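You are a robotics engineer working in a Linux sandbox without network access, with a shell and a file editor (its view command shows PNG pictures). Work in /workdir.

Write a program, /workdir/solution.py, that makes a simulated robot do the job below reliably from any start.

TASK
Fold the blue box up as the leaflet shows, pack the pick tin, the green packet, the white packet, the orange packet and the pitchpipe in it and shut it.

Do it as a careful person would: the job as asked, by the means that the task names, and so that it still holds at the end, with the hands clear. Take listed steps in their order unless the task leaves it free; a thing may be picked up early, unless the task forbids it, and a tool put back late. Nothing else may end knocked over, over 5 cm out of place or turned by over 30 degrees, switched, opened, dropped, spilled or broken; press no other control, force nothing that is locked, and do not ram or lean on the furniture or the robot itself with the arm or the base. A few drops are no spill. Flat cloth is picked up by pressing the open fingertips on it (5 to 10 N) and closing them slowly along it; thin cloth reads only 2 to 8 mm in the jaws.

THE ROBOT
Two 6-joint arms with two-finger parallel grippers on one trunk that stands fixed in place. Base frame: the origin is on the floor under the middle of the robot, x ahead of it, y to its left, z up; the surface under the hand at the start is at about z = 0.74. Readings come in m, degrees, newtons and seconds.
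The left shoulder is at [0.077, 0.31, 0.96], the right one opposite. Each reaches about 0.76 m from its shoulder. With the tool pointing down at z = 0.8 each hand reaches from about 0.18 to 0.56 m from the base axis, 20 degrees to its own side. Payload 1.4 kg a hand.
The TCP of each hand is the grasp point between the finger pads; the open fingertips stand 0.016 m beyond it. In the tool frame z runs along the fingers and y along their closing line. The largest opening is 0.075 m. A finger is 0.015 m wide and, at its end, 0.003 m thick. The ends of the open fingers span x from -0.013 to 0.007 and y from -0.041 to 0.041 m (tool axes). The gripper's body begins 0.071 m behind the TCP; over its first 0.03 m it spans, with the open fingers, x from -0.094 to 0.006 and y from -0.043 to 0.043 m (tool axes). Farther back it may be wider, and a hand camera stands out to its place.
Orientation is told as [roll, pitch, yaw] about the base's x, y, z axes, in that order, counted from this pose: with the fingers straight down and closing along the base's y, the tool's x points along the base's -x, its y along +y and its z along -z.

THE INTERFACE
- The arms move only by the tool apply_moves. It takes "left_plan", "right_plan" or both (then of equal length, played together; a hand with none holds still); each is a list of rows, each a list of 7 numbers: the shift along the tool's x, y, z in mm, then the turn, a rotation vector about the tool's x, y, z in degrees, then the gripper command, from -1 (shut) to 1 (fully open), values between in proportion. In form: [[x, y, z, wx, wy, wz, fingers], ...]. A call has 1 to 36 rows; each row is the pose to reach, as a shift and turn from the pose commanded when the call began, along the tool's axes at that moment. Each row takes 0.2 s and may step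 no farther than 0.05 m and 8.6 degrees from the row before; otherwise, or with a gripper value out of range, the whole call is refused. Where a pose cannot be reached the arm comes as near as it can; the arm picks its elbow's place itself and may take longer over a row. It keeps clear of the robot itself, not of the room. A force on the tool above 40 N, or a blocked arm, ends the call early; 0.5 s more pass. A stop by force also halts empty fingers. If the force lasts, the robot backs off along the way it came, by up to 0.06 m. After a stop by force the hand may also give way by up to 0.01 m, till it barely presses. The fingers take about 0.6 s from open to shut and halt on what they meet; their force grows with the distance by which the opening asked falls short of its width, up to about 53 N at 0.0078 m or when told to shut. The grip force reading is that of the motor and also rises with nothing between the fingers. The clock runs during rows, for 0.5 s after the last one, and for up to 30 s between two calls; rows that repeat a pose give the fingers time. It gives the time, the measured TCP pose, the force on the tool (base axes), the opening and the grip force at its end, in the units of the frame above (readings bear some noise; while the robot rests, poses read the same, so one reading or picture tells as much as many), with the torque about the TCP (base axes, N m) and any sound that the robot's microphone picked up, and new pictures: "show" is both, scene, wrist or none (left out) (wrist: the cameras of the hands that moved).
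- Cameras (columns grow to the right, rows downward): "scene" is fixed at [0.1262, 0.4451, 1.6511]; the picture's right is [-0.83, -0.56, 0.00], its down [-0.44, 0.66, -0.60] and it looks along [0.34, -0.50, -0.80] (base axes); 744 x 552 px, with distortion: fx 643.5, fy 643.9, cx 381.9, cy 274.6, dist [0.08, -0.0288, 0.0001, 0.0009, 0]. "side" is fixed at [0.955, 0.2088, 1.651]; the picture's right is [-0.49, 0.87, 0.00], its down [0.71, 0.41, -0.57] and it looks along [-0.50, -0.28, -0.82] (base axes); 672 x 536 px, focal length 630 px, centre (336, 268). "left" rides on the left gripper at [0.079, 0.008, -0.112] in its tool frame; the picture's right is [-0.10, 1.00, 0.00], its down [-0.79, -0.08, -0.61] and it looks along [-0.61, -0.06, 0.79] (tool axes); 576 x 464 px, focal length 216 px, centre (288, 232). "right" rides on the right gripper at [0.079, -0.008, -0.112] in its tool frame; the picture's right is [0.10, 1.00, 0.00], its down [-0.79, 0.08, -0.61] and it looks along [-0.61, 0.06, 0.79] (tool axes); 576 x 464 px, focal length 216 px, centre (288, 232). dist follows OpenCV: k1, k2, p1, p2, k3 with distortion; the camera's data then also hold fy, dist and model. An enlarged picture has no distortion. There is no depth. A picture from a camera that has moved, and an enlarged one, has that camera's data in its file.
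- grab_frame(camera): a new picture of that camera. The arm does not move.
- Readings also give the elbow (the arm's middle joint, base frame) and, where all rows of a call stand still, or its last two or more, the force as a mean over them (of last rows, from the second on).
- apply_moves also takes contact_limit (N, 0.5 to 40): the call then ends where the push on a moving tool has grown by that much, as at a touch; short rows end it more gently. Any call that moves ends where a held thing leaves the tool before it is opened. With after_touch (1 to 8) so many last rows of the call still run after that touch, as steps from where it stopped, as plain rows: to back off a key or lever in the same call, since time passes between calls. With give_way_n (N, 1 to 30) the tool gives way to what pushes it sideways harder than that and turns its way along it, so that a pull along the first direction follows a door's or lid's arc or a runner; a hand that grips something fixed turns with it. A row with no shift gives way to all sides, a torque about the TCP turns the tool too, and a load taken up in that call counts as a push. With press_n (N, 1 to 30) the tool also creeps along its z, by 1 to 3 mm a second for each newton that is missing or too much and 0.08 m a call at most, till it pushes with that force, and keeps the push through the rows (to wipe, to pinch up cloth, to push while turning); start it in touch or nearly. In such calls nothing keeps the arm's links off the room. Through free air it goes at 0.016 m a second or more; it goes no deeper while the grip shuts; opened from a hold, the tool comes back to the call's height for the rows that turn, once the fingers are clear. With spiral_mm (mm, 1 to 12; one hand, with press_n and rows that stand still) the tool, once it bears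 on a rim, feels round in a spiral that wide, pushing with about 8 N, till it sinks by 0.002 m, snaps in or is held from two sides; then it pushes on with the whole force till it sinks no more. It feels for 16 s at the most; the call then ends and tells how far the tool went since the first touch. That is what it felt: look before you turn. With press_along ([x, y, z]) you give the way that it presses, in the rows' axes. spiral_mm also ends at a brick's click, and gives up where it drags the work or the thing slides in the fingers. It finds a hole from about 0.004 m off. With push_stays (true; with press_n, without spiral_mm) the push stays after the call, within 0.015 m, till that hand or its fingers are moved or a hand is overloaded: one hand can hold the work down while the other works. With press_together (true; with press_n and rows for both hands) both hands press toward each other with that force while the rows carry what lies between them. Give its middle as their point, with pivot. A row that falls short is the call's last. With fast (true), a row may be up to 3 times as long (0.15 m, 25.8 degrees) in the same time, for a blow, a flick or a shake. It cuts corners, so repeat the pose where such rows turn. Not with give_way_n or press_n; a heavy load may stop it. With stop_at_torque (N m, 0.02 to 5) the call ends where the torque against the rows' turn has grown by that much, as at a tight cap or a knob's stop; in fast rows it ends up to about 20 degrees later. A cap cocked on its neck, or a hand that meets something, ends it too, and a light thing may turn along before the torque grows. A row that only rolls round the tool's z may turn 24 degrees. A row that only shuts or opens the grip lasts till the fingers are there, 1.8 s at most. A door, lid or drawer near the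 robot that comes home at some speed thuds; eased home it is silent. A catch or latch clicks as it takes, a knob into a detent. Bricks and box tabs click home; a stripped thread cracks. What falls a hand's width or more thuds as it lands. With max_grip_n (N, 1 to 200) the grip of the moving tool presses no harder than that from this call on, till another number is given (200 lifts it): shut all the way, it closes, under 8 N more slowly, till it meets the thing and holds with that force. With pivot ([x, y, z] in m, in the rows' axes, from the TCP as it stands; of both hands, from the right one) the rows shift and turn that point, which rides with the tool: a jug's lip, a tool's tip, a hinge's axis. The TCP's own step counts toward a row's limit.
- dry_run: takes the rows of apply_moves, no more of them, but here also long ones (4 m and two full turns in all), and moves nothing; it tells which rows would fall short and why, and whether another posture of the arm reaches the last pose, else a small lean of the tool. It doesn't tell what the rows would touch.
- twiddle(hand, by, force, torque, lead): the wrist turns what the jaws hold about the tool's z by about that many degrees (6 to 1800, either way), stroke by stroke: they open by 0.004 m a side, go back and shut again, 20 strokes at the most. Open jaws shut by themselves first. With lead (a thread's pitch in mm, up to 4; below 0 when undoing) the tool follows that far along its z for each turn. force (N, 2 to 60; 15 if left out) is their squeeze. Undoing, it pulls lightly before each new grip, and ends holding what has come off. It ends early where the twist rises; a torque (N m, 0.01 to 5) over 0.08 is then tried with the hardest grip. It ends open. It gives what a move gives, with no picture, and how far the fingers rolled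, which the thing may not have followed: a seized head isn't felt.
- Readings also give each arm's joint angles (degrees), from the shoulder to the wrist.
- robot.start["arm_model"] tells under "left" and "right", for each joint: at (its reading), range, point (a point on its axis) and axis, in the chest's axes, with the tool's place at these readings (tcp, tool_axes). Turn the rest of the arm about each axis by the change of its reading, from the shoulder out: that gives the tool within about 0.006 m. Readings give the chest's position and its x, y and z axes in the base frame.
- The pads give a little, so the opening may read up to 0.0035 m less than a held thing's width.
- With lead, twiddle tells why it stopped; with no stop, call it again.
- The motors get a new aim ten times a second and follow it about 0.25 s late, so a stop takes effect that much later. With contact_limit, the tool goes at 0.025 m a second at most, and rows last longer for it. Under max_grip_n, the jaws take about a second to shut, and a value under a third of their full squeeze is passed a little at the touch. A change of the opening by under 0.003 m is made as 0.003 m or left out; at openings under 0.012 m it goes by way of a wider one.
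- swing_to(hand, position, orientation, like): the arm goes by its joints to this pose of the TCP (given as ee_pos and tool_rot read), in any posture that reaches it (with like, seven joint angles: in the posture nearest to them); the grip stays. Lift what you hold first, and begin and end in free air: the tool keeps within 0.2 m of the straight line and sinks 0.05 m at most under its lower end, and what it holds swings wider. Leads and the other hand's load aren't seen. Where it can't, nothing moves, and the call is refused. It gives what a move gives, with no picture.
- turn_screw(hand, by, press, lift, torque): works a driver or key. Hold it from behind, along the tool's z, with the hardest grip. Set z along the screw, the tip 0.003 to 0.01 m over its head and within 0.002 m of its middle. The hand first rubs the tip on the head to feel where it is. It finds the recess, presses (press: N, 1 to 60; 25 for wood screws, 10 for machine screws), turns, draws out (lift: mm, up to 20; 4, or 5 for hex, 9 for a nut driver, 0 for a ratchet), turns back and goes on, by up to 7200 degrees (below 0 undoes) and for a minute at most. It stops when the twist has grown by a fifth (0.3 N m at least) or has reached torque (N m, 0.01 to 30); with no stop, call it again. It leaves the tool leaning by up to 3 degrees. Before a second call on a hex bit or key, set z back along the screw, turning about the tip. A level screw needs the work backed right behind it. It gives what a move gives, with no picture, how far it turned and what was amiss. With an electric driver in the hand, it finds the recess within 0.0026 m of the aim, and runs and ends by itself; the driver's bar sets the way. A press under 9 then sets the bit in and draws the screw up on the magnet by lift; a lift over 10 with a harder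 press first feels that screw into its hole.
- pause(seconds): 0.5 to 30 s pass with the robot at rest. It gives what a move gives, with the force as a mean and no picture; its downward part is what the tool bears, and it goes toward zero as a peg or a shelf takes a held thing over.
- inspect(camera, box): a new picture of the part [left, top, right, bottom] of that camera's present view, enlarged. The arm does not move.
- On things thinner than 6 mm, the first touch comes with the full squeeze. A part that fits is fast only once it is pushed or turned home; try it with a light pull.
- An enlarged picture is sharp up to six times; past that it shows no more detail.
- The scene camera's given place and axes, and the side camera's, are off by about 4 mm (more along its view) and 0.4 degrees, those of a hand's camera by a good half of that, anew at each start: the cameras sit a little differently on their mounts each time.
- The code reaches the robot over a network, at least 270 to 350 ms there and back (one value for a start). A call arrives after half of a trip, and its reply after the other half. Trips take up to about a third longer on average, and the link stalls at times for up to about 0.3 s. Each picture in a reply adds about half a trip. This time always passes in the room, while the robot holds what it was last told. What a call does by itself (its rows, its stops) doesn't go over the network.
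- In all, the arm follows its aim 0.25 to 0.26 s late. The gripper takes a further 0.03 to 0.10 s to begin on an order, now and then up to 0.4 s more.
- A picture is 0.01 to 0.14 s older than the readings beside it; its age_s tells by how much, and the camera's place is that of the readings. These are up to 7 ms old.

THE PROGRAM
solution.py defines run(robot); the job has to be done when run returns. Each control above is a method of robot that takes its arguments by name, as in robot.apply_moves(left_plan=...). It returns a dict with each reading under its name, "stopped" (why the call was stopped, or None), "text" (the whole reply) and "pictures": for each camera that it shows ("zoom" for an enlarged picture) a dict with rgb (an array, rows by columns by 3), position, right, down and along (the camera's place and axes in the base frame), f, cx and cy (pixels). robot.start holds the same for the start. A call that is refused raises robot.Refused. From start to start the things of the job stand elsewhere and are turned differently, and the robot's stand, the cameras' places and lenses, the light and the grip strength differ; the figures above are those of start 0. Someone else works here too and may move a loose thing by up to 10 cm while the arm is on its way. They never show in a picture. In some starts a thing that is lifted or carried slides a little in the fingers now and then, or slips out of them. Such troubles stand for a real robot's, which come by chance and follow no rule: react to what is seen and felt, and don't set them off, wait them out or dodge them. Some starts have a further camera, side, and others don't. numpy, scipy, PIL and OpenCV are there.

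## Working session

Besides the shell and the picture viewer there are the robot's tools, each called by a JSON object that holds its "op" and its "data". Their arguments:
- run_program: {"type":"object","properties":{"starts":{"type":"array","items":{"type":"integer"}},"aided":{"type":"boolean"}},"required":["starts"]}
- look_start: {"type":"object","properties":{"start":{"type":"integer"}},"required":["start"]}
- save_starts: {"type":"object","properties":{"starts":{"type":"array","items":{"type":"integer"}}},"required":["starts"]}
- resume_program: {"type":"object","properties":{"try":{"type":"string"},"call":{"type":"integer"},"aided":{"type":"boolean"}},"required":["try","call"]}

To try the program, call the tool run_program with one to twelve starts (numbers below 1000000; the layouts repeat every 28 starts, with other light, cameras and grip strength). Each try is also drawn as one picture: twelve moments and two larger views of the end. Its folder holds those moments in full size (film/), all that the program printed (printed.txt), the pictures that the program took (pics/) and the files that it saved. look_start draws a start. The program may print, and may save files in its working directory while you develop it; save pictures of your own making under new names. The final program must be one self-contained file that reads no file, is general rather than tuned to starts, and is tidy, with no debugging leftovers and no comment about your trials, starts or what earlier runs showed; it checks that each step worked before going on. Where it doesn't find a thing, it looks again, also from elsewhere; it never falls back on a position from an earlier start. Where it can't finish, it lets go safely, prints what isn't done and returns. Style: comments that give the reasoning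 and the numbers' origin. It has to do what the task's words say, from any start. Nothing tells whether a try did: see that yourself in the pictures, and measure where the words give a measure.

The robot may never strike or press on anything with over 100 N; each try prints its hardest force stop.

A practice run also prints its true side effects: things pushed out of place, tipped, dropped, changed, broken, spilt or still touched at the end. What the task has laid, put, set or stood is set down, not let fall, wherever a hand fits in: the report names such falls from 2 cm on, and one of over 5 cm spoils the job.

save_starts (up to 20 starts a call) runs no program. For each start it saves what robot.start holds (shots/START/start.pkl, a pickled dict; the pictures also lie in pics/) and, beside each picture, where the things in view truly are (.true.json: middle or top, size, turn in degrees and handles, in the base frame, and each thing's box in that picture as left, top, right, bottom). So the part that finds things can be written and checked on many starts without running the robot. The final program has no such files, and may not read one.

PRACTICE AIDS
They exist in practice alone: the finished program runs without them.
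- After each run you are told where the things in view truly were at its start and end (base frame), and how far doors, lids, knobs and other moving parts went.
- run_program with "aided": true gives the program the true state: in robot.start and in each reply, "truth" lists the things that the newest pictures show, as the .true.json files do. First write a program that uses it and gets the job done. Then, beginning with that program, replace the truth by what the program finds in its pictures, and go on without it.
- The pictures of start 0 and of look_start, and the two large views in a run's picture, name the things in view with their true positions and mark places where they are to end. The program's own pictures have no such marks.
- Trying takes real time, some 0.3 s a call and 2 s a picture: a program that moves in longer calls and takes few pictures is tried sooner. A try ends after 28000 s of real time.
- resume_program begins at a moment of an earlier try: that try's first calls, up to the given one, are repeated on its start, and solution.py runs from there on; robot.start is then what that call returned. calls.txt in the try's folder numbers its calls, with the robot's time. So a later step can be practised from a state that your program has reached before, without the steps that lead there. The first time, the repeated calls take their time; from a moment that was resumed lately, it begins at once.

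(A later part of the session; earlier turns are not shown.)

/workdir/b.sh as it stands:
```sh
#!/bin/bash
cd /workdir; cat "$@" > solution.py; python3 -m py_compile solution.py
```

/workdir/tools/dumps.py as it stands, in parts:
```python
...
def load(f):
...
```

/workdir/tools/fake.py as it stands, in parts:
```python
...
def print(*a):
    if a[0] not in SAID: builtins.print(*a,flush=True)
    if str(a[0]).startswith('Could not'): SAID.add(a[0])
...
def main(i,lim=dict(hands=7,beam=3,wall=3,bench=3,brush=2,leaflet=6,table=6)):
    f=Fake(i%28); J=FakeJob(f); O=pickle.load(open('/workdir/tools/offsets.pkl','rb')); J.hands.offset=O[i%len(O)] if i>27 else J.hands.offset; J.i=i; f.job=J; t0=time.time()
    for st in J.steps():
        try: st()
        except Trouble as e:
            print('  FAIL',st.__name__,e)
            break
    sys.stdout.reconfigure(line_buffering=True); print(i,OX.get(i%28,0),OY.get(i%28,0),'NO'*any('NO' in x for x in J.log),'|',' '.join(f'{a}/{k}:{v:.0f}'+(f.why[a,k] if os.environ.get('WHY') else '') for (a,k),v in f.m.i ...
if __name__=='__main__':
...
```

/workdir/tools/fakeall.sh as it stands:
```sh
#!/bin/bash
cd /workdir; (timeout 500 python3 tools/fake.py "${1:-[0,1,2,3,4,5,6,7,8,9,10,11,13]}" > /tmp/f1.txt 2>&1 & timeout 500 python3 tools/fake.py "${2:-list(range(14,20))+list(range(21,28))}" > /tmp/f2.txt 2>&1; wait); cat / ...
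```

View /workdir/shots/20/pics/000_scene.png

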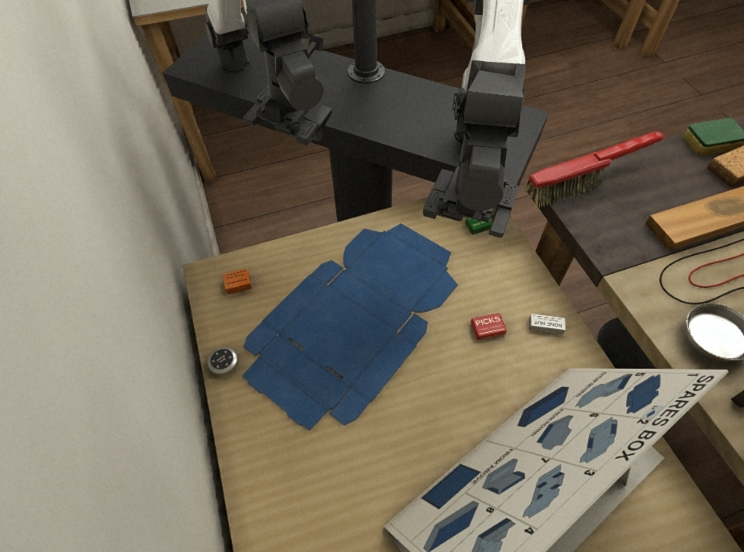

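View /workdir/shots/20/pics/000_side.png

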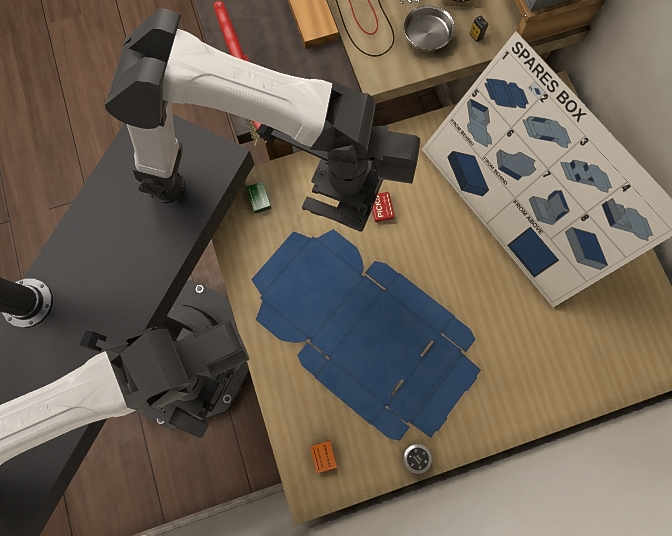

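```bash
cd /workdir && python3 -c "
import json
for c in ('scene','side'):
    d=json.load(open(f'shots/20/pics/000_{c}.true.json'))
    print(json.dumps(d)[:1800]); print(open(f'shots/20/pics/000_{c}.json').read())
import pickle
s=pickle.load(open('shots/20/start.pkl','rb'))
print({k:v for k,v in s.items() if k not in ('pictures','text','arm_model','truth')})
print(s['arm_model']['right'])
"; WHY=1 tools/fakeall.sh
```

```text
{"time_s": 0.0, "things": [{"name": "blue box", "centre": [0.556, 0.228, 0.741], "size": [0.173, 0.143, 0.003], "yaw": 77.0, "tilt": 0, "foot_top_z": [0.74, 0.743], "box": [278, 285, 398, 389]}, {"name": "pick tin", "centre": [0.427, 0.482, 0.748], "size": [0.058, 0.042, 0.017], "yaw": 128.0, "tilt": 0, "foot_top_z": [0.74, 0.757], "box": [471, 313, 507, 340]}, {"name": "blue box inside", "top": [0.554, 0.228, 0.743], "size": [0.146, 0.106], "yaw": 77.0}, {"name": "green packet", "centre": [0.191, 0.386, 0.749], "size": [0.056, 0.036, 0.018], "yaw": -44.0, "tilt": 0, "foot_top_z": [0.74, 0.758], "box": [465, 214, 492, 235]}, {"name": "white packet", "centre": [0.376, 0.579, 0.748], "size": [0.062, 0.026, 0.017], "yaw": -74.0, "tilt": 0, "foot_top_z": [0.74, 0.757], "box": [529, 313, 565, 334]}, {"name": "orange packet", "centre": [0.54, -0.006, 0.75], "size": [0.048, 0.038, 0.02], "yaw": -48.0, "tilt": 0, "foot_top_z": [0.74, 0.76], "box": [223, 268, 252, 295]}, {"name": "pitchpipe", "centre": [0.696, 0.068, 0.748], "size": [0.052, 0.052, 0.017], "yaw": 159.0, "tilt": 0, "foot_top_z": [0.74, 0.757], "box": [208, 347, 239, 376]}, {"name": "blue box right lid wing", "centre": [0.394, 0.367, 0.741], "handles": [[0.387, 0.382, 0.741]], "moves": "turns", "axis": [0.98, -0.22, 0.0], "pivot": [0.393, 0.349, 0.741], "now": 0.0, "shut_open": [90.0, 0.0],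 "box": [412, 271, 458, 312]}, {"name": "blue box lid flap", "centre": [0.292, 0.287, 0.741], "handles": [[0.28, 0.29, 0.741]], "moves": "turns", "axis": [0.22, 0.98, 0.0], "pivot": [0.311, 0.283, 0.741], "now": 0.0, "shut_open": [90.0, 0.0], "box": [386, 223, 451, 267]}, {"name": "blue box lid", "centre": [0.375, 0.269, 0.741], "moves": "turns", "axis": [0.22, 0.98, 0.0], "pivot": [0.44, 0.254, 0.741], "now": 0.0, "shut_open": [
{"position": [0.9481, 0.5027, 1.6214], "right": [-0.4158, 0.9095, 0.0], "down": [0.7505, 0.3431, -0.5648], "along": [-0.5137, -0.2348, -0.8252], "f": 522.3, "cx": 381.9, "cy": 274.6, "fy": 522.6, "dist": [0.08, -0.0288, 0.0001, 0.0009, 0], "model": "radial", "age_s": 0.079}
{"time_s": 0.0, "things": [{"name": "blue box", "centre": [0.556, 0.228, 0.741], "size": [0.173, 0.143, 0.003], "yaw": 77.0, "tilt": 0, "foot_top_z": [0.74, 0.743], "box": [329, 290, 442, 406]}, {"name": "pick tin", "centre": [0.427, 0.482, 0.748], "size": [0.058, 0.042, 0.017], "yaw": 128.0, "tilt": 0, "foot_top_z": [0.74, 0.757], "box": [372, 192, 395, 223]}, {"name": "blue box inside", "top": [0.554, 0.228, 0.743], "size": [0.146, 0.106], "yaw": 77.0}, {"name": "green packet", "centre": [0.191, 0.386, 0.749], "size": [0.056, 0.036, 0.018], "yaw": -44.0, "tilt": 0, "foot_top_z": [0.74, 0.758], "box": [246, 182, 272, 214]}, {"name": "white packet", "centre": [0.376, 0.579, 0.748], "size": [0.062, 0.026, 0.017], "yaw": -74.0, "tilt": 0, "foot_top_z": [0.74, 0.757]}, {"name": "orange packet", "centre": [0.54, -0.006, 0.75], "size": [0.048, 0.038, 0.02], "yaw": -48.0, "tilt": 0, "foot_top_z": [0.74, 0.76], "box": [310, 440, 337, 473]}, {"name": "pitchpipe", "centre": [0.696, 0.068, 0.748], "size": [0.052, 0.052, 0.017], "yaw": 159.0, "tilt": 0, "foot_top_z": [0.74, 0.757], "box":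 [403, 443, 432, 474]}, {"name": "blue box right lid wing", "centre": [0.394, 0.367, 0.741], "handles": [[0.387, 0.382, 0.741]], "moves": "turns", "axis": [0.98, -0.22, 0.0], "pivot": [0.393, 0.349, 0.741], "now": 0.0, "shut_open": [90.0, 0.0], "box": [316, 229, 364, 275]}, {"name": "blue box lid flap", "centre": [0.292, 0.287, 0.741], "handles": [[0.28, 0.29, 0.741]], "moves": "turns", "axis": [0.22, 0.98, 0.0], "pivot": [0.311, 0.283, 0.741], "now": 0.0, "shut_open": [90.0, 0.0], "box": [251, 231, 311, 296]}, {"name": "blue box lid", "centre": [0.375, 0.269, 0.741], "moves": "turns", "axis": [0.22, 0.98, 0.0], "pivot": [0.44, 0.254, 0.741], "now": 0.0, "shut_open": [90.0, 0.0], "box": [260, 236,
{"position": [0.5129, 0.1, 1.7834], "right": [0.8944, 0.4473, 0.0], "down": [0.4351, -0.8701, -0.2317], "along": [-0.1036, 0.2072, -0.9728], "f": 531.6, "cx": 336.0, "cy": 268.0, "age_s": 0.093}
{'stopped': None, 'clock': 0.0, 'left_ee_pos': [0.3435, 0.3903, 0.9528], 'left_tool_rot': [-0.2, -0.3, -0.3], 'left_ft_force': [-0.4, 0.5, -1.0], 'left_torque': [0.01, 0.0, -0.03], 'left_grip_width': 0.075, 'left_gripper_force': 0.0, 'left_joint angles': [-15.5, 14.8, 0.0, 93.9, 71.0, 89.7, -15.8], 'left_elbow': [0.144, 0.3229, 1.215], 'right_ee_pos': [0.272, 0.0283, 0.9535], 'right_tool_rot': [0.4, 0.0, 0.2], 'right_ft_force': [-0.5, -0.5, 0.9], 'right_torque': [0.04, -0.03, -0.01], 'right_grip_width': 0.075, 'right_gripper_force': 0.0, 'right_joint angles': [52.0, 32.7, 0.0, 68.4, 78.5, 89.7, 51.8], 'right_elbow': [0.16, -0.172, 1.1818], 'chest position': [-0.0001, 0.0001, 0.9601], 'chest axes': [[1.0, 0.0, 0.0], [0.0, 1.0, 0.0], [0.0, 0.0, 1.0]]}
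{'at': [51.97, 32.74, 0.0, 68.37, 78.54, 89.73, 51.77], 'range': [[-148.0, 173.0], [-88.0, 118.0], [0.0, 0.0], [2.0, 175.0], [-88.0, 88.0], [2.0, 178.0], [-118.0, 118.0]], 'point': [[0.06, -0.3, -0.0409], [0.0723, -0.2842, 0.0], [0.0723, -0.2842, 0.0], [0.1603, -0.1718, 0.2221], [0.3155, 0.0267, 0.2337], [0.3401, 0.0581, 0.1599], [0.3158, 0.0273, 0.1244]], 'axis': [[0.0, 0.0, 1.0], [-0.7877, 0.6161, 0.0], [0.0, 0.0, 0.0], [-0.7877, 0.6161, 0.0], [-0.7877, 0.6161, 0.0], [-0.6161, -0.7876, -0.006], [-0.0001, 0.0076, -1.0]], 'slides': [False, False, False, False, False, False, False], 'tcp': [0.2718, 0.0282, -0.0066], 'tool_axes': [[-1.0, -0.0034, 0.0], [-0.0034, 1.0, 0.0076], [-0.0001, 0.0076, -1.0]]}
0 0 0  | 
1 -0.05 -0.05  | 
2 0.05 -0.05  | carry/brush:-3m5ar
3 0.05 0  | 
4 0 0  | 
5 0 0 NO | 
6 0 0  | 
7 0 -0.1 NO | sweep/brush:-0m4l
8 0 -0.1  | sweep/brush:-0m4l
9 -0.05 -0.05  | 
10 0 0  | 
11 0 -0.05  | 
13 0 -0.1  | sweep/brush:-0m4l
14 -0.05 -0.05  | 
15 0 -0.05  | 
16 0 0  | 
17 -0.05 0  | 
18 0 0  | 
19 0 0  | 
21 0 0  | 
22 0 0  | 
23 0.05 0  | 
24 0 0  | 
25 0 -0.05  | 
26 0.05 -0.05 NO | 
27 -0.05 -0.1  | 
```

```bash
cd /workdir && cp src/40_hands.py /tmp/40_new.py && cp old/src_108/40_hands.py src/40_hands.py && WHY=1 tools/fakeall.sh '[2,5,16]' '[7,26]'; cp /tmp/40_new.py src/40_hands.py; cat tools/load.py
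```

```text
2 0.05 -0.05  | carry/brush:-3m5ar
5 0 0  | 
16 0 0  | 
7 0 -0.1 NO | sweep/brush:-0m4l
26 0.05 -0.05 NO | 
import sys,time,os
os.environ['OMP_NUM_THREADS']=os.environ['OPENBLAS_NUM_THREADS']='1'
sys.path.insert(0,'/workdir/tools')
from u import *
exec(''.join(open(f).read() for f in sorted(glob.glob('/workdir/src/[1-5]*.py'))))
np.set_printoptions(precision=1,suppress=True,linewidth=200)
```

```bash
cd /workdir && sed -i "s/'NO'\*any('NO' in x for x in J.log)/' '.join(J.log) if os.environ.get('LOG') else 'NO'*any('NO' in x for x in J.log)/" tools/fake.py && LOG=1 WHY=1 tools/fakeall.sh '[5,16,33,61]' '[7,26,44,184]'; cp old/src_108/40_hands.py src/40_hands.py && LOG=1 WHY=1 tools/fakeall.sh '[5,16,33,61]' '[7,26,44,184]'; cp /tmp/40_new.py src/40_hands.py
```

```text
5 0 0 T12 ^57 ^15 gr:242 ^57 wh:NO ^57 wh:63 ^57 ^15 or:128 ^57 ^57 | 
16 0 0 T12 ^15 pi:45 ^15 pi:128 ^57 ^57 ^57 ^57 ^57 | 
33 0 0 T12 ^26 pi:141 ^57 ^15 gr:260 ^57 wh:NO ^57 wh:63 ^57 ^15 or:128 ^57 ^57 | tuck_flap/hands:3cam-fin
61 0 0 T12 ^57 ^15 gr:242 ^57 wh:NO ^57 wh:63 ^57 ^15 or:128 ^57 ^57 | fork_flap/hands:7m5b-m4
7 0 -0.1 T12 ^15 pi:80 ^26 gr:200 ^15 wh:72 ^57 ^57 wh:NO wh:NO ^57 wh:57 ^57 ^15 or:161 ^57 ^57 | sweep/brush:-0m4l
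26 0.05 -0.05 T12 ^15 gr:57 ^57 ^57 wh:NO ^15 wh:141 ^57 ^57 ^57 | 
44 0 0 T12 ^15 pi:45 ^57 pi:128 ^57 ^57 ^57 ^57 ^57 | 
184 0 0 T12 ^15 pi:45 ^15 pi:128 ^57 ^57 ^57 ^57 ^57 | 
5 0 0 T12 ^57 ^15 gr:242 ^57 ^15 wh:102 ^57 ^15 or:128 ^57 ^57 | 
16 0 0 T12 ^15 pi:45 ^15 pi:128 ^57 ^57 ^57 ^57 ^57 | 
33 0 0 T12 ^26 pi:141 ^57 ^15 gr:260 ^57 ^15 wh:102 ^57 ^15 or:128 ^57 ^57 | tuck_flap/hands:3cam-fin
61 0 0 T12 ^57 ^15 gr:242 ^57 ^15 wh:102 ^57 ^15 or:128 ^57 ^57 | fork_flap/hands:7m5b-m4
7 0 -0.1 T12 ^15 pi:80 ^26 gr:200 ^15 wh:72 ^57 ^57 wh:NO wh:NO ^57 wh:57 ^57 ^15 or:161 ^57 ^57 | sweep/brush:-0m4l
26 0.05 -0.05 T12 ^15 gr:57 ^57 ^57 wh:NO ^15 wh:141 ^57 ^57 ^57 | 
44 0 0 T12 ^15 pi:45 ^57 pi:128 ^57 ^57 ^57 ^57 ^57 | 
184 0 0 T12 ^15 pi:45 ^15 pi:128 ^57 ^57 ^57 ^57 ^57 | 
```

```bash
cd /workdir && ./b.sh src/[1-6]*.py && wc solution.py && grep -n -i -E "open\(|pickle|truth|debug|trial|start [0-9]|run [0-9]|layout|imwrite|import " solution.py; python3 -m pyflakes solution.py 2>&1 | head; awk 'length>112' solution.py | wc -l; sed -n 1,40p solution.py; cp solution.py old/final_a.py
```

```text
  2225  15160 118836 solution.py
8:import collections
9:import contextlib
10:import dataclasses
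11:import functools
12:import itertools
13:import math
14:import re
16:import cv2
17:import numpy as np
18:from scipy.linalg import block_diag
19:from scipy.spatial.distance import cdist
20:from scipy.spatial.transform import Rotation
python3.13: No module named pyflakes
0
"""Folds the blue box as its leaflet shows, packs the five things in it and shuts it.

The box is modelled as fifteen stiff panels on springy creases. The model is fitted to the edges in
the pictures, and the same fit tells the errors of the cameras and of the soft arms' joints. Each of
the leaflet's steps is a way for the fingertips in the box's own frame. After it the model is fitted
again, and the step is repeated until the pictures show that it has worked.
"""
import collections
import contextlib
import dataclasses
import functools
import itertools
import math
import re

import cv2
import numpy as np
from scipy.linalg import block_diag
from scipy.spatial.distance import cdist
from scipy.spatial.transform import Rotation

MM = 1e-3
TABLE = 0.74  # the height of the table's top
HANDS = ('left', 'right')
SIGN = {'left': 1, 'right': -1}
OTHER = {'left': 'right', 'right': 'left'}
TOOL_DOWN = np.diag([-1.0, 1.0, -1.0])  # the tool's axes at roll = pitch = yaw = 0


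class Trouble(Exception):
    """A step did not work."""


class Slipped(Trouble):
    """What a hand held has left it."""


# --------------------------------------------------------------------------- geometry

def rot_vec(degrees):
```

{"op": "run_program", "data": {"starts": [500,501,502,503,504,505,506,507,508,509,510,511], "aided": false}}

```text
start 500: the program ran to its end; ended at 871 s after 481 calls; force stops 0; side effects: none; picture: runs/109_start500/film.png
truly, at the start (base frame, m): blue box middle [0.385, -0.049, 0.741], turned -83.0 degrees; pick tin middle [0.514, 0.207, 0.748], turned 131.0 degrees; blue box inside top [0.387, -0.049, 0.743], turned -83.0 degrees; green packet middle [0.415, 0.208, 0.749], turned 96.0 degrees; white packet middle [0.314, 0.179, 0.748], turned 144.0 degrees; orange packet middle [0.517, -0.249, 0.75], turned -96.0 degrees; pitchpipe middle [0.591, -0.303, 0.748], turned 107.0 degrees; hand brush middle [0.405, 0.385, 0.889], turned -88.0 degrees; sponge middle [0.402, 0.675, 0.866]; blue box right side middle [0.398, -0.158, 0.741], turned to 0.0 degrees (shut 90.0, open 0.0); blue box right front ear middle [0.301, -0.17, 0.741], turned to -0.0 degrees (shut 90.0, open 0.0); sanding block middle [0.485, 0.675, 0.865], turned -84.0 degrees; blue box front wall middle [0.29, -0.06, 0.741], turned to -0.0 degrees (shut 90.0, open 0.0); blue box right back ear middle [0.492, -0.147, 0.741], turned to 0.0 degrees (shut 90.0, open 0.0); blue box wall top middle [0.264, -0.064, 0.741], turned to -0.0 degrees (shut 90.0, open 0.0); blue box inner wall middle [0.237, -0.067, 0.741], turned to -0.0 degrees (shut 90.0, open 0.0)
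truly, at the end (base frame, m): blue box inside top [0.341, -0.093, 0.743], turned -93.0 degrees; blue box right lid wing middle [0.34, -0.175, 0.769], turned to 90.4 degrees (shut 90.0, open 0.0); blue box right side middle [0.335, -0.18, 0.765], turned to 89.5 degrees (shut 90.0, open 0.0); blue box wall top middle [0.271, -0.09, 0.788], turned to 92.1 degrees (shut 90.0, open 0.0); blue box lid middle [0.346, -0.094, 0.787], turned to 93.6 degrees (shut 90.0, open 0.0); blue box lid flap middle [0.279, -0.09, 0.767], turned to 86.1 degrees (shut 90.0, open 0.0); blue box front wall middle [0.267, -0.09, 0.765], turned to 89.4 degrees (shut 90.0, open 0.0); blue box back wall middle [0.412, -0.097, 0.765], turned to 87.4 degrees (shut 90.0, open 0.0); sponge middle [0.402, 0.675, 0.866]; hand brush middle [0.405, 0.385, 0.889], turned -88.0 degrees; blue box left lid wing middle [0.348, -0.014, 0.77], turned to 98.3 degrees (shut 90.0, open 0.0); blue box left side middle [0.343, -0.007, 0.765], turned to 89.5 degrees (shut 90.0, open 0.0); sanding block middle [0.485, 0.675, 0.865], turned -84.0 degrees
truly, parts that move: blue box right side turns from 90 (shut) to 0 (open) degrees: 0 at the start, -0.1 to 148.8 on the way, 89.5 at the end; blue box right front ear turns from 90 (shut) to 0 (open) degrees: -0 at the start, -36.1 to 158.6 on the way, 89.6 at the end; blue box front wall turns from 90 (shut) to 0 (open) degrees: -0 at the start, -0 to 90.5 on the way, 89.4 at the end; blue box right back ear turns from 90 (shut) to 0 (open) degrees: 0 at the start, -36 to 162 on the way, 89.9 at the end; blue box wall top turns from 90 (shut) to 0 (open) degrees: -0 at the start, -0 to 94.6 on the way, 92.1 at the end; blue box inner wall turns from 90 (shut) to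 0 (open) degrees: -0 at the start, -0 to 111.4 on the way, 87 at the end; blue box back wall turns from 90 (shut) to 0 (open) degrees: -0 at the start, -0.2 to 90.5 on the way, 87.4 at the end; blue box left front ear turns from 90 (shut) to 0 (open) degrees: -0 at the start, -34.7 to 159.4 on the way, 89.6 at the end
The box is folded, packed and shut.

start 501: the program ran to its end; ended at 856 s after 455 calls; force stops 0; side effects: none; picture: runs/109_start501/film.png
truly, at the start (base frame, m): blue box middle [0.388, -0.14, 0.741], turned -70.0 degrees; pick tin middle [0.54, 0.153, 0.748], turned 110.0 degrees; blue box inside top [0.39, -0.14, 0.743], turned -70.0 degrees; green packet middle [0.622, 0.075, 0.749], turned -95.0 degrees; white packet middle [0.395, 0.075, 0.748], turned 52.0 degrees; orange packet middle [0.486, -0.364, 0.75], turned 164.0 degrees; pitchpipe middle [0.328, -0.418, 0.748], turned -157.0 degrees; hand brush middle [0.405, 0.335, 0.889], turned -88.0 degrees; sponge middle [0.402, 0.625, 0.866]; blue box wall top middle [0.273, -0.181, 0.741], turned to -0.0 degrees (shut 90.0, open 0.0); blue box front wall middle [0.299, -0.172, 0.741], turned to -0.0 degrees (shut 90.0, open 0.0); blue box inner wall middle [0.248, -0.19, 0.741], turned to -0.0 degrees (shut 90.0, open 0.0); blue box right front ear middle [0.333, -0.277, 0.741], turned to -0.0 degrees (shut 90.0, open 0.0); blue box left front ear middle [0.26, -0.069, 0.741], turned to -0.0 degrees (shut 90.0, open 0.0); sanding block middle [0.485, 0.625, 0.865], turned -84.0 degrees; blue box right side middle [0.425, -0.244, 0.741], turned to 0.0 degrees (shut 90.0, open 0.0)
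truly, at the end (base frame, m): blue box inside top [0.356, -0.114, 0.743], turned -93.0 degrees; blue box right lid wing middle [0.354, -0.195, 0.773], turned to 91.9 degrees (shut 90.0, open 0.0); blue box right side middle [0.35, -0.2, 0.765], turned to 89.3 degrees (shut 90.0, open 0.0); blue box wall top middle [0.286, -0.11, 0.789], turned to 90.1 degrees (shut 90.0, open 0.0); blue box lid middle [0.362, -0.114, 0.791], turned to 90.9 degrees (shut 90.0, open 0.0); blue box lid flap middle [0.294, -0.11, 0.774], turned to 88.3 degrees (shut 90.0, open 0.0); blue box inner wall middle [0.29, -0.11, 0.765], turned to 89.1 degrees (shut 90.0, open 0.0); blue box front wall middle [0.283, -0.11, 0.765], turned to 89.4 degrees (shut 90.0, open 0.0); sponge middle [0.402, 0.625, 0.866]; blue box back wall middle [0.427, -0.117, 0.765], turned to 87.2 degrees (shut 90.0, open 0.0); blue box left lid wing middle [0.362, -0.032, 0.773], turned to 90.2 degrees (shut 90.0, open 0.0); blue box left side middle [0.359, -0.027, 0.765], turned to 89.3 degrees (shut 90.0, open 0.0); hand brush middle [0.405, 0.335, 0.889], turned -88.0 degrees; sanding block middle [0.485, 0.625, 0.865], turned -84.0 degrees
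truly, parts that move: blue box wall top turns from 90 (shut) to 0 (open) degrees: -0 at the start, -0 to 96.6 on the way, 90.1 at the end; blue box front wall turns from 90 (shut) to 0 (open) degrees: -0 at the start, -0 to 90.6 on the way, 89.4 at the end; blue box inner wall turns from 90 (shut) to 0 (open) degrees: -0 at the start, -0 to 110.5 on the way, 89.1 at the end; blue box right front ear turns from 90 (shut) to 0 (open) degrees: -0 at the start, -40.5 to 157.1 on the way, 89.6 at the end; blue box left front ear turns from 90 (shut) to 0 (open) degrees: -0 at the start, -28.2 to 156.7 on the way, 89.6 at the end; blue box right side turns from 90 (shut) to 0 (open) degrees: 0 at the start, 0 to 149.9 on the way, 89.3 at the end; blue box back wall turns from 90 (shut) to 0 (open) degrees: -0 at the start, -0.1 to 90.5 on the way, 87.2 at the end; blue box left side turns from 90 (shut) to 0 (open) degrees: 0 at the start, 0 to 146.9 on the way, 89.3 at the end
The box is folded, packed and shut.

start 502: the program ran to its end; ended at 884 s after 488 calls; force stops 0; side effects: none; picture: runs/109_start502/film.png
truly, at the start (base frame, m): blue box middle [0.417, -0.083, 0.741], turned -106.0 degrees; pick tin middle [0.369, 0.148, 0.748], turned -105.0 degrees; blue box inside top [0.418, -0.083, 0.743], turned -106.0 degrees; green packet middle [0.535, 0.084, 0.749], turned 154.0 degrees; white packet middle [0.668, 0.121, 0.748], turned 71.0 degrees; orange packet middle [0.514, -0.405, 0.75], turned -177.0 degrees; pitchpipe middle [0.604, -0.322, 0.748], turned 39.0 degrees; blue box right side middle [0.386, -0.189, 0.741], turned to 0.0 degrees (shut 90.0, open 0.0); blue box right front ear middle [0.292, -0.161, 0.741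], turned to -0.0 degrees (shut 90.0, open 0.0); hand brush middle [0.455, 0.335, 0.889], turned -88.0 degrees; blue box front wall middle [0.325, -0.056, 0.741], turned to -0.0 degrees (shut 90.0, open 0.0); blue box right back ear middle [0.477, -0.215, 0.741], turned to 0.0 degrees (shut 90.0, open 0.0); blue box wall top middle [0.299, -0.049, 0.741], turned to -0.0 degrees (shut 90.0, open 0.0); blue box inner wall middle [0.274, -0.041, 0.741], turned to -0.0 degrees (shut 90.0, open 0.0); blue box back wall middle [0.508, -0.11, 0.741], turned to -0.0 degrees (shut 90.0, open 0.0); sponge middle [0.452, 0.625, 0.866]
truly, at the end (base frame, m): blue box middle [0.358, -0.115, 0.741], turned -91.0 degrees; blue box inside top [0.359, -0.115, 0.743], turned -91.0 degrees; blue box right lid wing middle [0.36, -0.198, 0.771], turned to 89.3 degrees (shut 90.0, open 0.0); blue box right side middle [0.356, -0.202, 0.765], turned to 89.4 degrees (shut 90.0, open 0.0); blue box wall top middle [0.289, -0.114, 0.789], turned to 90.3 degrees (shut 90.0, open 0.0); blue box lid middle [0.365, -0.115, 0.789], turned to 92.6 degrees (shut 90.0, open 0.0); blue box lid flap middle [0.297, -0.114, 0.77], turned to 87.0 degrees (shut 90.0, open 0.0); blue box front wall middle [0.286, -0.114, 0.765], turned to 89.4 degrees (shut 90.0, open 0.0); blue box inner wall middle [0.293, -0.114, 0.765], turned to 88.8 degrees (shut 90.0, open 0.0); blue box back wall middle [0.43, -0.117, 0.765], turned to 87.3 degrees (shut 90.0, open 0.0); blue box left lid wing middle [0.363, -0.036, 0.771], turned to 97.8 degrees (shut 90.0, open 0.0); sponge middle [0.452, 0.625, 0.866]; blue box left side middle [0.359, -0.029, 0.765], turned to 89.4 degrees (shut 90.0, open 0.0); hand brush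 middle [0.455, 0.335, 0.889], turned -88.0 degrees
truly, parts that move: blue box right side turns from 90 (shut) to 0 (open) degrees: 0 at the start, -0.1 to 147.5 on the way, 89.4 at the end; blue box right front ear turns from 90 (shut) to 0 (open) degrees: -0 at the start, -30.7 to 158.3 on the way, 89.6 at the end; blue box front wall turns from 90 (shut) to 0 (open) degrees: -0 at the start, -0 to 90.5 on the way, 89.4 at the end; blue box right back ear turns from 90 (shut) to 0 (open) degrees: 0 at the start, -30.7 to 161.1 on the way, 89.6 at the end; blue box wall top turns from 90 (shut) to 0 (open) degrees: -0 at the start, -0 to 95.4 on the way, 90.3 at the end; blue box inner wall turns from 90 (shut) to 0 (open) degrees: -0 at the start, -0 to 111.2 on the way, 88.8 at the end; blue box back wall turns from 90 (shut) to 0 (open) degrees: -0 at the start, -0.1 to 90.5 on the way, 87.3 at the end; blue box right lid wing turns from 90 (shut) to 0 (open) degrees: 0 at the start, 0 to 158 on the way, 89.3 at the end
The box is folded, packed and shut.

start 503: the program ran to its end; ended at 952 s after 501 calls; force stops 0; side effects: none; picture: runs/109_start503/film.png
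truly, at the start (base frame, m): blue box middle [0.339, -0.17, 0.741], turned -110.0 degrees; pick tin middle [0.481, 0.092, 0.748], turned -95.0 degrees; blue box inside top [0.341, -0.17, 0.743], turned -110.0 degrees; green packet middle [0.257, 0.094, 0.749], turned -136.0 degrees; white packet middle [0.392, 0.116, 0.748], turned -97.0 degrees; orange packet middle [0.252, -0.343, 0.75], turned 56.0 degrees; pitchpipe middle [0.489, -0.418, 0.748], turned 145.0 degrees; blue box right back ear middle [0.389, -0.306, 0.741], turned to 0.0 degrees (shut 90.0, open 0.0); blue box right side middle [0.301, -0.273, 0.741], turned to 0.0 degrees (shut 90.0, open 0.0); blue box left front ear middle [0.286, -0.033, 0.741], turned to -0.0 degrees (shut 90.0, open 0.0); blue box right lid wing middle [0.481, -0.329, 0.741], turned to 0.0 degrees (shut 90.0, open 0.0); blue box back wall middle [0.428, -0.203, 0.741], turned to -0.0 degrees (shut 90.0, open 0.0); blue box left side middle [0.377, -0.067, 0.741], turned to 0.0 degrees (shut 90.0, open 0.0); hand brush middle [0.355, 0.285, 0.889], turned -88.0 degrees; blue box right front ear middle [0.209, -0.239, 0.741], turned to -0.0 degrees (shut 90.0, open 0.0); blue box wall top middle [0.224, -0.127, 0.741], turned to -0.0 degrees (shut 90.0, open 0.0)
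truly, at the end (base frame, m): blue box inside top [0.349, -0.136, 0.743], turned -96.0 degrees; sponge middle [0.352, 0.575, 0.866]; blue box right lid wing middle [0.343, -0.218, 0.773], turned to 90.8 degrees (shut 90.0, open 0.0); blue box right side middle [0.339, -0.222, 0.765], turned to 89.8 degrees (shut 90.0, open 0.0); blue box wall top middle [0.28, -0.129, 0.788], turned to 93.2 degrees (shut 90.0, open 0.0); blue box lid middle [0.355, -0.137, 0.791], turned to 90.9 degrees (shut 90.0, open 0.0); blue box lid flap middle [0.288, -0.13, 0.774], turned to 88.4 degrees (shut 90.0, open 0.0); sanding block middle [0.435, 0.575, 0.865], turned -84.0 degrees; blue box front wall middle [0.276, -0.129, 0.765], turned to 89.4 degrees (shut 90.0, open 0.0); blue box inner wall middle [0.283, -0.129, 0.765], turned to 85.9 degrees (shut 90.0, open 0.0); blue box back wall middle [0.42, -0.143, 0.765], turned to 87.2 degrees (shut 90.0, open 0.0); hand brush middle [0.355, 0.285, 0.889], turned -88.0 degrees; blue box left lid wing middle [0.359, -0.057, 0.773], turned to 97.9 degrees (shut 90.0, open 0.0); blue box left back ear middle [0.422, -0.083, 0.765], turned to 89.4 degrees (shut 90.0, open 0.0); blue box left side middle [0.356, -0.05, 0.765], turned to 89.6 degrees (shut 90.0, open 0.0); maple blank middle [0.524, 0.47, 0.862], turned -90.0 degrees
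truly, parts that move: blue box right back ear turns from 90 (shut) to 0 (open) degrees: 0 at the start, -27.9 to 162.4 on the way, 90 at the end; blue box right side turns from 90 (shut) to 0 (open) degrees: 0 at the start, -0.1 to 146.7 on the way, 89.8 at the end; blue box left front ear turns from 90 (shut) to 0 (open) degrees: -0 at the start, -32.8 to 156.8 on the way, 89.6 at the end; blue box right lid wing turns from 90 (shut) to 0 (open) degrees: 0 at the start, 0 to 160.1 on the way, 90.8 at the end; blue box back wall turns from 90 (shut) to 0 (open) degrees: -0 at the start, -0.6 to 90.5 on the way, 87.2 at the end; blue box left side turns from 90 (shut) to 0 (open) degrees: 0 at the start, -0.1 to 148.2 on the way, 89.6 at the end; blue box right front ear turns from 90 (shut) to 0 (open) degrees: -0 at the start, -27.9 to 158.1 on the way, 89.6 at the end; blue box wall top turns from 90 (shut) to 0 (open) degrees: -0 at the start, -0 to 94.9 on the way, 93.2 at the end
The box is folded, packed and shut.

start 504: the program ran to its end; ended at 855 s after 450 calls; force stops 0; side effects: none; picture: runs/109_start504/film.png
truly, at the start (base frame, m): blue box middle [0.43, -0.06, 0.741], turned -85.0 degrees; pick tin middle [0.619, 0.153, 0.748], turned -83.0 degrees; blue box inside top [0.432, -0.06, 0.743], turned -85.0 degrees; green packet middle [0.54, 0.152, 0.749], turned 97.0 degrees; white packet middle [0.37, 0.199, 0.748], turned 78.0 degrees; orange packet middle [0.446, -0.323, 0.75], turned 163.0 degrees; pitchpipe middle [0.589, -0.294, 0.748], turned -115.0 degrees; hand brush middle [0.405, 0.385, 0.889], turned -88.0 degrees; blue box right front ear middle [0.344, -0.178, 0.741], turned to -0.0 degrees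 (shut 90.0, open 0.0); blue box right side middle [0.441, -0.169, 0.741], turned to 0.0 degrees (shut 90.0, open 0.0); blue box front wall middle [0.336, -0.069, 0.741], turned to -0.0 degrees (shut 90.0, open 0.0); blue box wall top middle [0.309, -0.071, 0.741], turned to -0.0 degrees (shut 90.0, open 0.0); blue box inner wall middle [0.282, -0.074, 0.741], turned to 0.0 degrees (shut 90.0, open 0.0); blue box right back ear middle [0.535, -0.16, 0.741], turned to 0.0 degrees (shut 90.0, open 0.0); blue box back wall middle [0.525, -0.051, 0.741], turned to -0.0 degrees (shut 90.0, open 0.0); sponge middle [0.402, 0.675, 0.866]
truly, at the end (base frame, m): blue box inside top [0.335, -0.092, 0.743], turned -92.0 degrees; blue box right lid wing middle [0.335, -0.173, 0.77], turned to 94.0 degrees (shut 90.0, open 0.0); blue box right side middle [0.33, -0.179, 0.765], turned to 89.4 degrees (shut 90.0, open 0.0); blue box wall top middle [0.265, -0.089, 0.789], turned to 90.2 degrees (shut 90.0, open 0.0); blue box lid middle [0.341, -0.092, 0.788], turned to 93.2 degrees (shut 90.0, open 0.0); blue box lid flap middle [0.274, -0.09, 0.768], turned to 86.4 degrees (shut 90.0, open 0.0); blue box inner wall middle [0.269, -0.089, 0.765], turned to 88.9 degrees (shut 90.0, open 0.0); blue box front wall middle [0.262, -0.089, 0.765], turned to 89.4 degrees (shut 90.0, open 0.0); blue box back wall middle [0.406, -0.095, 0.765], turned to 87.4 degrees (shut 90.0, open 0.0); sponge middle [0.402, 0.675, 0.866]; blue box left lid wing middle [0.341, -0.011, 0.77], turned to 91.8 degrees (shut 90.0, open 0.0); blue box left side middle [0.337, -0.005, 0.765], turned to 89.4 degrees (shut 90.0, open 0.0); blue box left back ear middle [0.404, -0.034, 0.765], turned to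 90.2 degrees (shut 90.0, open 0.0); hand brush middle [0.405, 0.385, 0.889], turned -88.0 degrees; sanding block middle [0.485, 0.675, 0.865], turned -84.0 degrees
truly, parts that move: blue box right front ear turns from 90 (shut) to 0 (open) degrees: -0 at the start, -35.1 to 154.9 on the way, 89.6 at the end; blue box right side turns from 90 (shut) to 0 (open) degrees: 0 at the start, 0 to 148.6 on the way, 89.4 at the end; blue box front wall turns from 90 (shut) to 0 (open) degrees: -0 at the start, -0 to 90.6 on the way, 89.4 at the end; blue box wall top turns from 90 (shut) to 0 (open) degrees: -0 at the start, -0 to 96.4 on the way, 90.2 at the end; blue box inner wall turns from 90 (shut) to 0 (open) degrees: 0 at the start, 0 to 111 on the way, 88.9 at the end; blue box right back ear turns from 90 (shut) to 0 (open) degrees: 0 at the start, -35 to 160.8 on the way, 90 at the end; blue box back wall turns from 90 (shut) to 0 (open) degrees: -0 at the start, -0 to 90.5 on the way, 87.4 at the end; blue box left front ear turns from 90 (shut) to 0 (open) degrees: -0 at the start, -34.9 to 158.2 on the way, 89.6 at the end
The box is folded, packed and shut.

start 505: the program ran to its end; ended at 846 s after 456 calls; force stops 0; side effects: none; picture: runs/109_start505/film.png
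truly, at the start (base frame, m): blue box middle [0.332, -0.197, 0.741], turned -80.0 degrees; pick tin middle [0.269, 0.066, 0.748], turned 121.0 degrees; blue box inside top [0.334, -0.197, 0.743], turned -80.0 degrees; green packet middle [0.493, 0.144, 0.749], turned -139.0 degrees; white packet middle [0.403, 0.044, 0.748], turned -158.0 degrees; orange packet middle [0.582, -0.375, 0.75], turned -44.0 degrees; pitchpipe middle [0.342, -0.407, 0.748], turned 11.0 degrees; hand brush middle [0.355, 0.335, 0.889], turned -88.0 degrees; sponge middle [0.352, 0.625, 0.866]; maple blank middle [0.524, 0.52, 0.862], turned -90.0 degrees; blue box right side middle [0.351, -0.306, 0.741], turned to 0.0 degrees (shut 90.0, open 0.0); blue box front wall middle [0.238, -0.214, 0.741], turned to -0.0 degrees (shut 90.0, open 0.0); blue box right front ear middle [0.255, -0.322, 0.741], turned to -0.0 degrees (shut 90.0, open 0.0); blue box wall top middle [0.212, -0.218, 0.741], turned to -0.0 degrees (shut 90.0, open 0.0); sanding block middle [0.435, 0.625, 0.865], turned -84.0 degrees; blue box inner wall middle [0.186, -0.223, 0.741], turned to -0.0 degrees (shut 90.0, open 0.0)
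truly, at the end (base frame, m): blue box inside top [0.342, -0.106, 0.743], turned -95.0 degrees; blue box right lid wing middle [0.337, -0.188, 0.771], turned to 90.8 degrees (shut 90.0, open 0.0); blue box right side middle [0.332, -0.192, 0.765], turned to 89.5 degrees (shut 90.0, open 0.0); sponge middle [0.352, 0.625, 0.866]; blue box wall top middle [0.272, -0.1, 0.788], turned to 92.9 degrees (shut 90.0, open 0.0); blue box lid middle [0.348, -0.107, 0.789], turned to 92.2 degrees (shut 90.0, open 0.0); blue box lid flap middle [0.28, -0.1, 0.77], turned to 87.3 degrees (shut 90.0, open 0.0); blue box inner wall middle [0.276, -0.1, 0.765], turned to 86.2 degrees (shut 90.0, open 0.0); blue box front wall middle [0.269, -0.099, 0.765], turned to 89.4 degrees (shut 90.0, open 0.0); blue box back wall middle [0.413, -0.113, 0.765], turned to 87.3 degrees (shut 90.0, open 0.0); hand brush middle [0.355, 0.335, 0.889], turned -88.0 degrees; sanding block middle [0.435, 0.625, 0.865], turned -84.0 degrees; blue box left lid wing middle [0.352, -0.026, 0.771], turned to 94.6 degrees (shut 90.0, open 0.0); blue box left side middle [0.349, -0.02, 0.765], turned to 89.5 degrees (shut 90.0, open 0.0); maple blank middle [0.524, 0.52, 0.862], turned -90.0 degrees
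truly, parts that move: blue box right side turns from 90 (shut) to 0 (open) degrees: 0 at the start, -0.1 to 152.7 on the way, 89.5 at the end; blue box front wall turns from 90 (shut) to 0 (open) degrees: -0 at the start, -0 to 90.5 on the way, 89.4 at the end; blue box right front ear turns from 90 (shut) to 0 (open) degrees: -0 at the start, -51.4 to 156.3 on the way, 89.6 at the end; blue box wall top turns from 90 (shut) to 0 (open) degrees: -0 at the start, -0 to 97.2 on the way, 92.9 at the end; blue box inner wall turns from 90 (shut) to 0 (open) degrees: -0 at the start, -0 to 110.1 on the way, 86.2 at the end; blue box right back ear turns from 90 (shut) to 0 (open) degrees: 0 at the start, -51.4 to 160.1 on the way, 89.7 at the end; blue box back wall turns from 90 (shut) to 0 (open) degrees: -0 at the start, -0.1 to 90.5 on the way, 87.3 at the end; blue box right lid wing turns from 90 (shut) to 0 (open) degrees: 0 at the start, 0 to 158.2 on the way, 90.8 at the end
The box is folded, packed and shut.

start 506: the program ran to its end; ended at 959 s after 515 calls; force stops 0; side effects: none; picture: runs/109_start506/film.png
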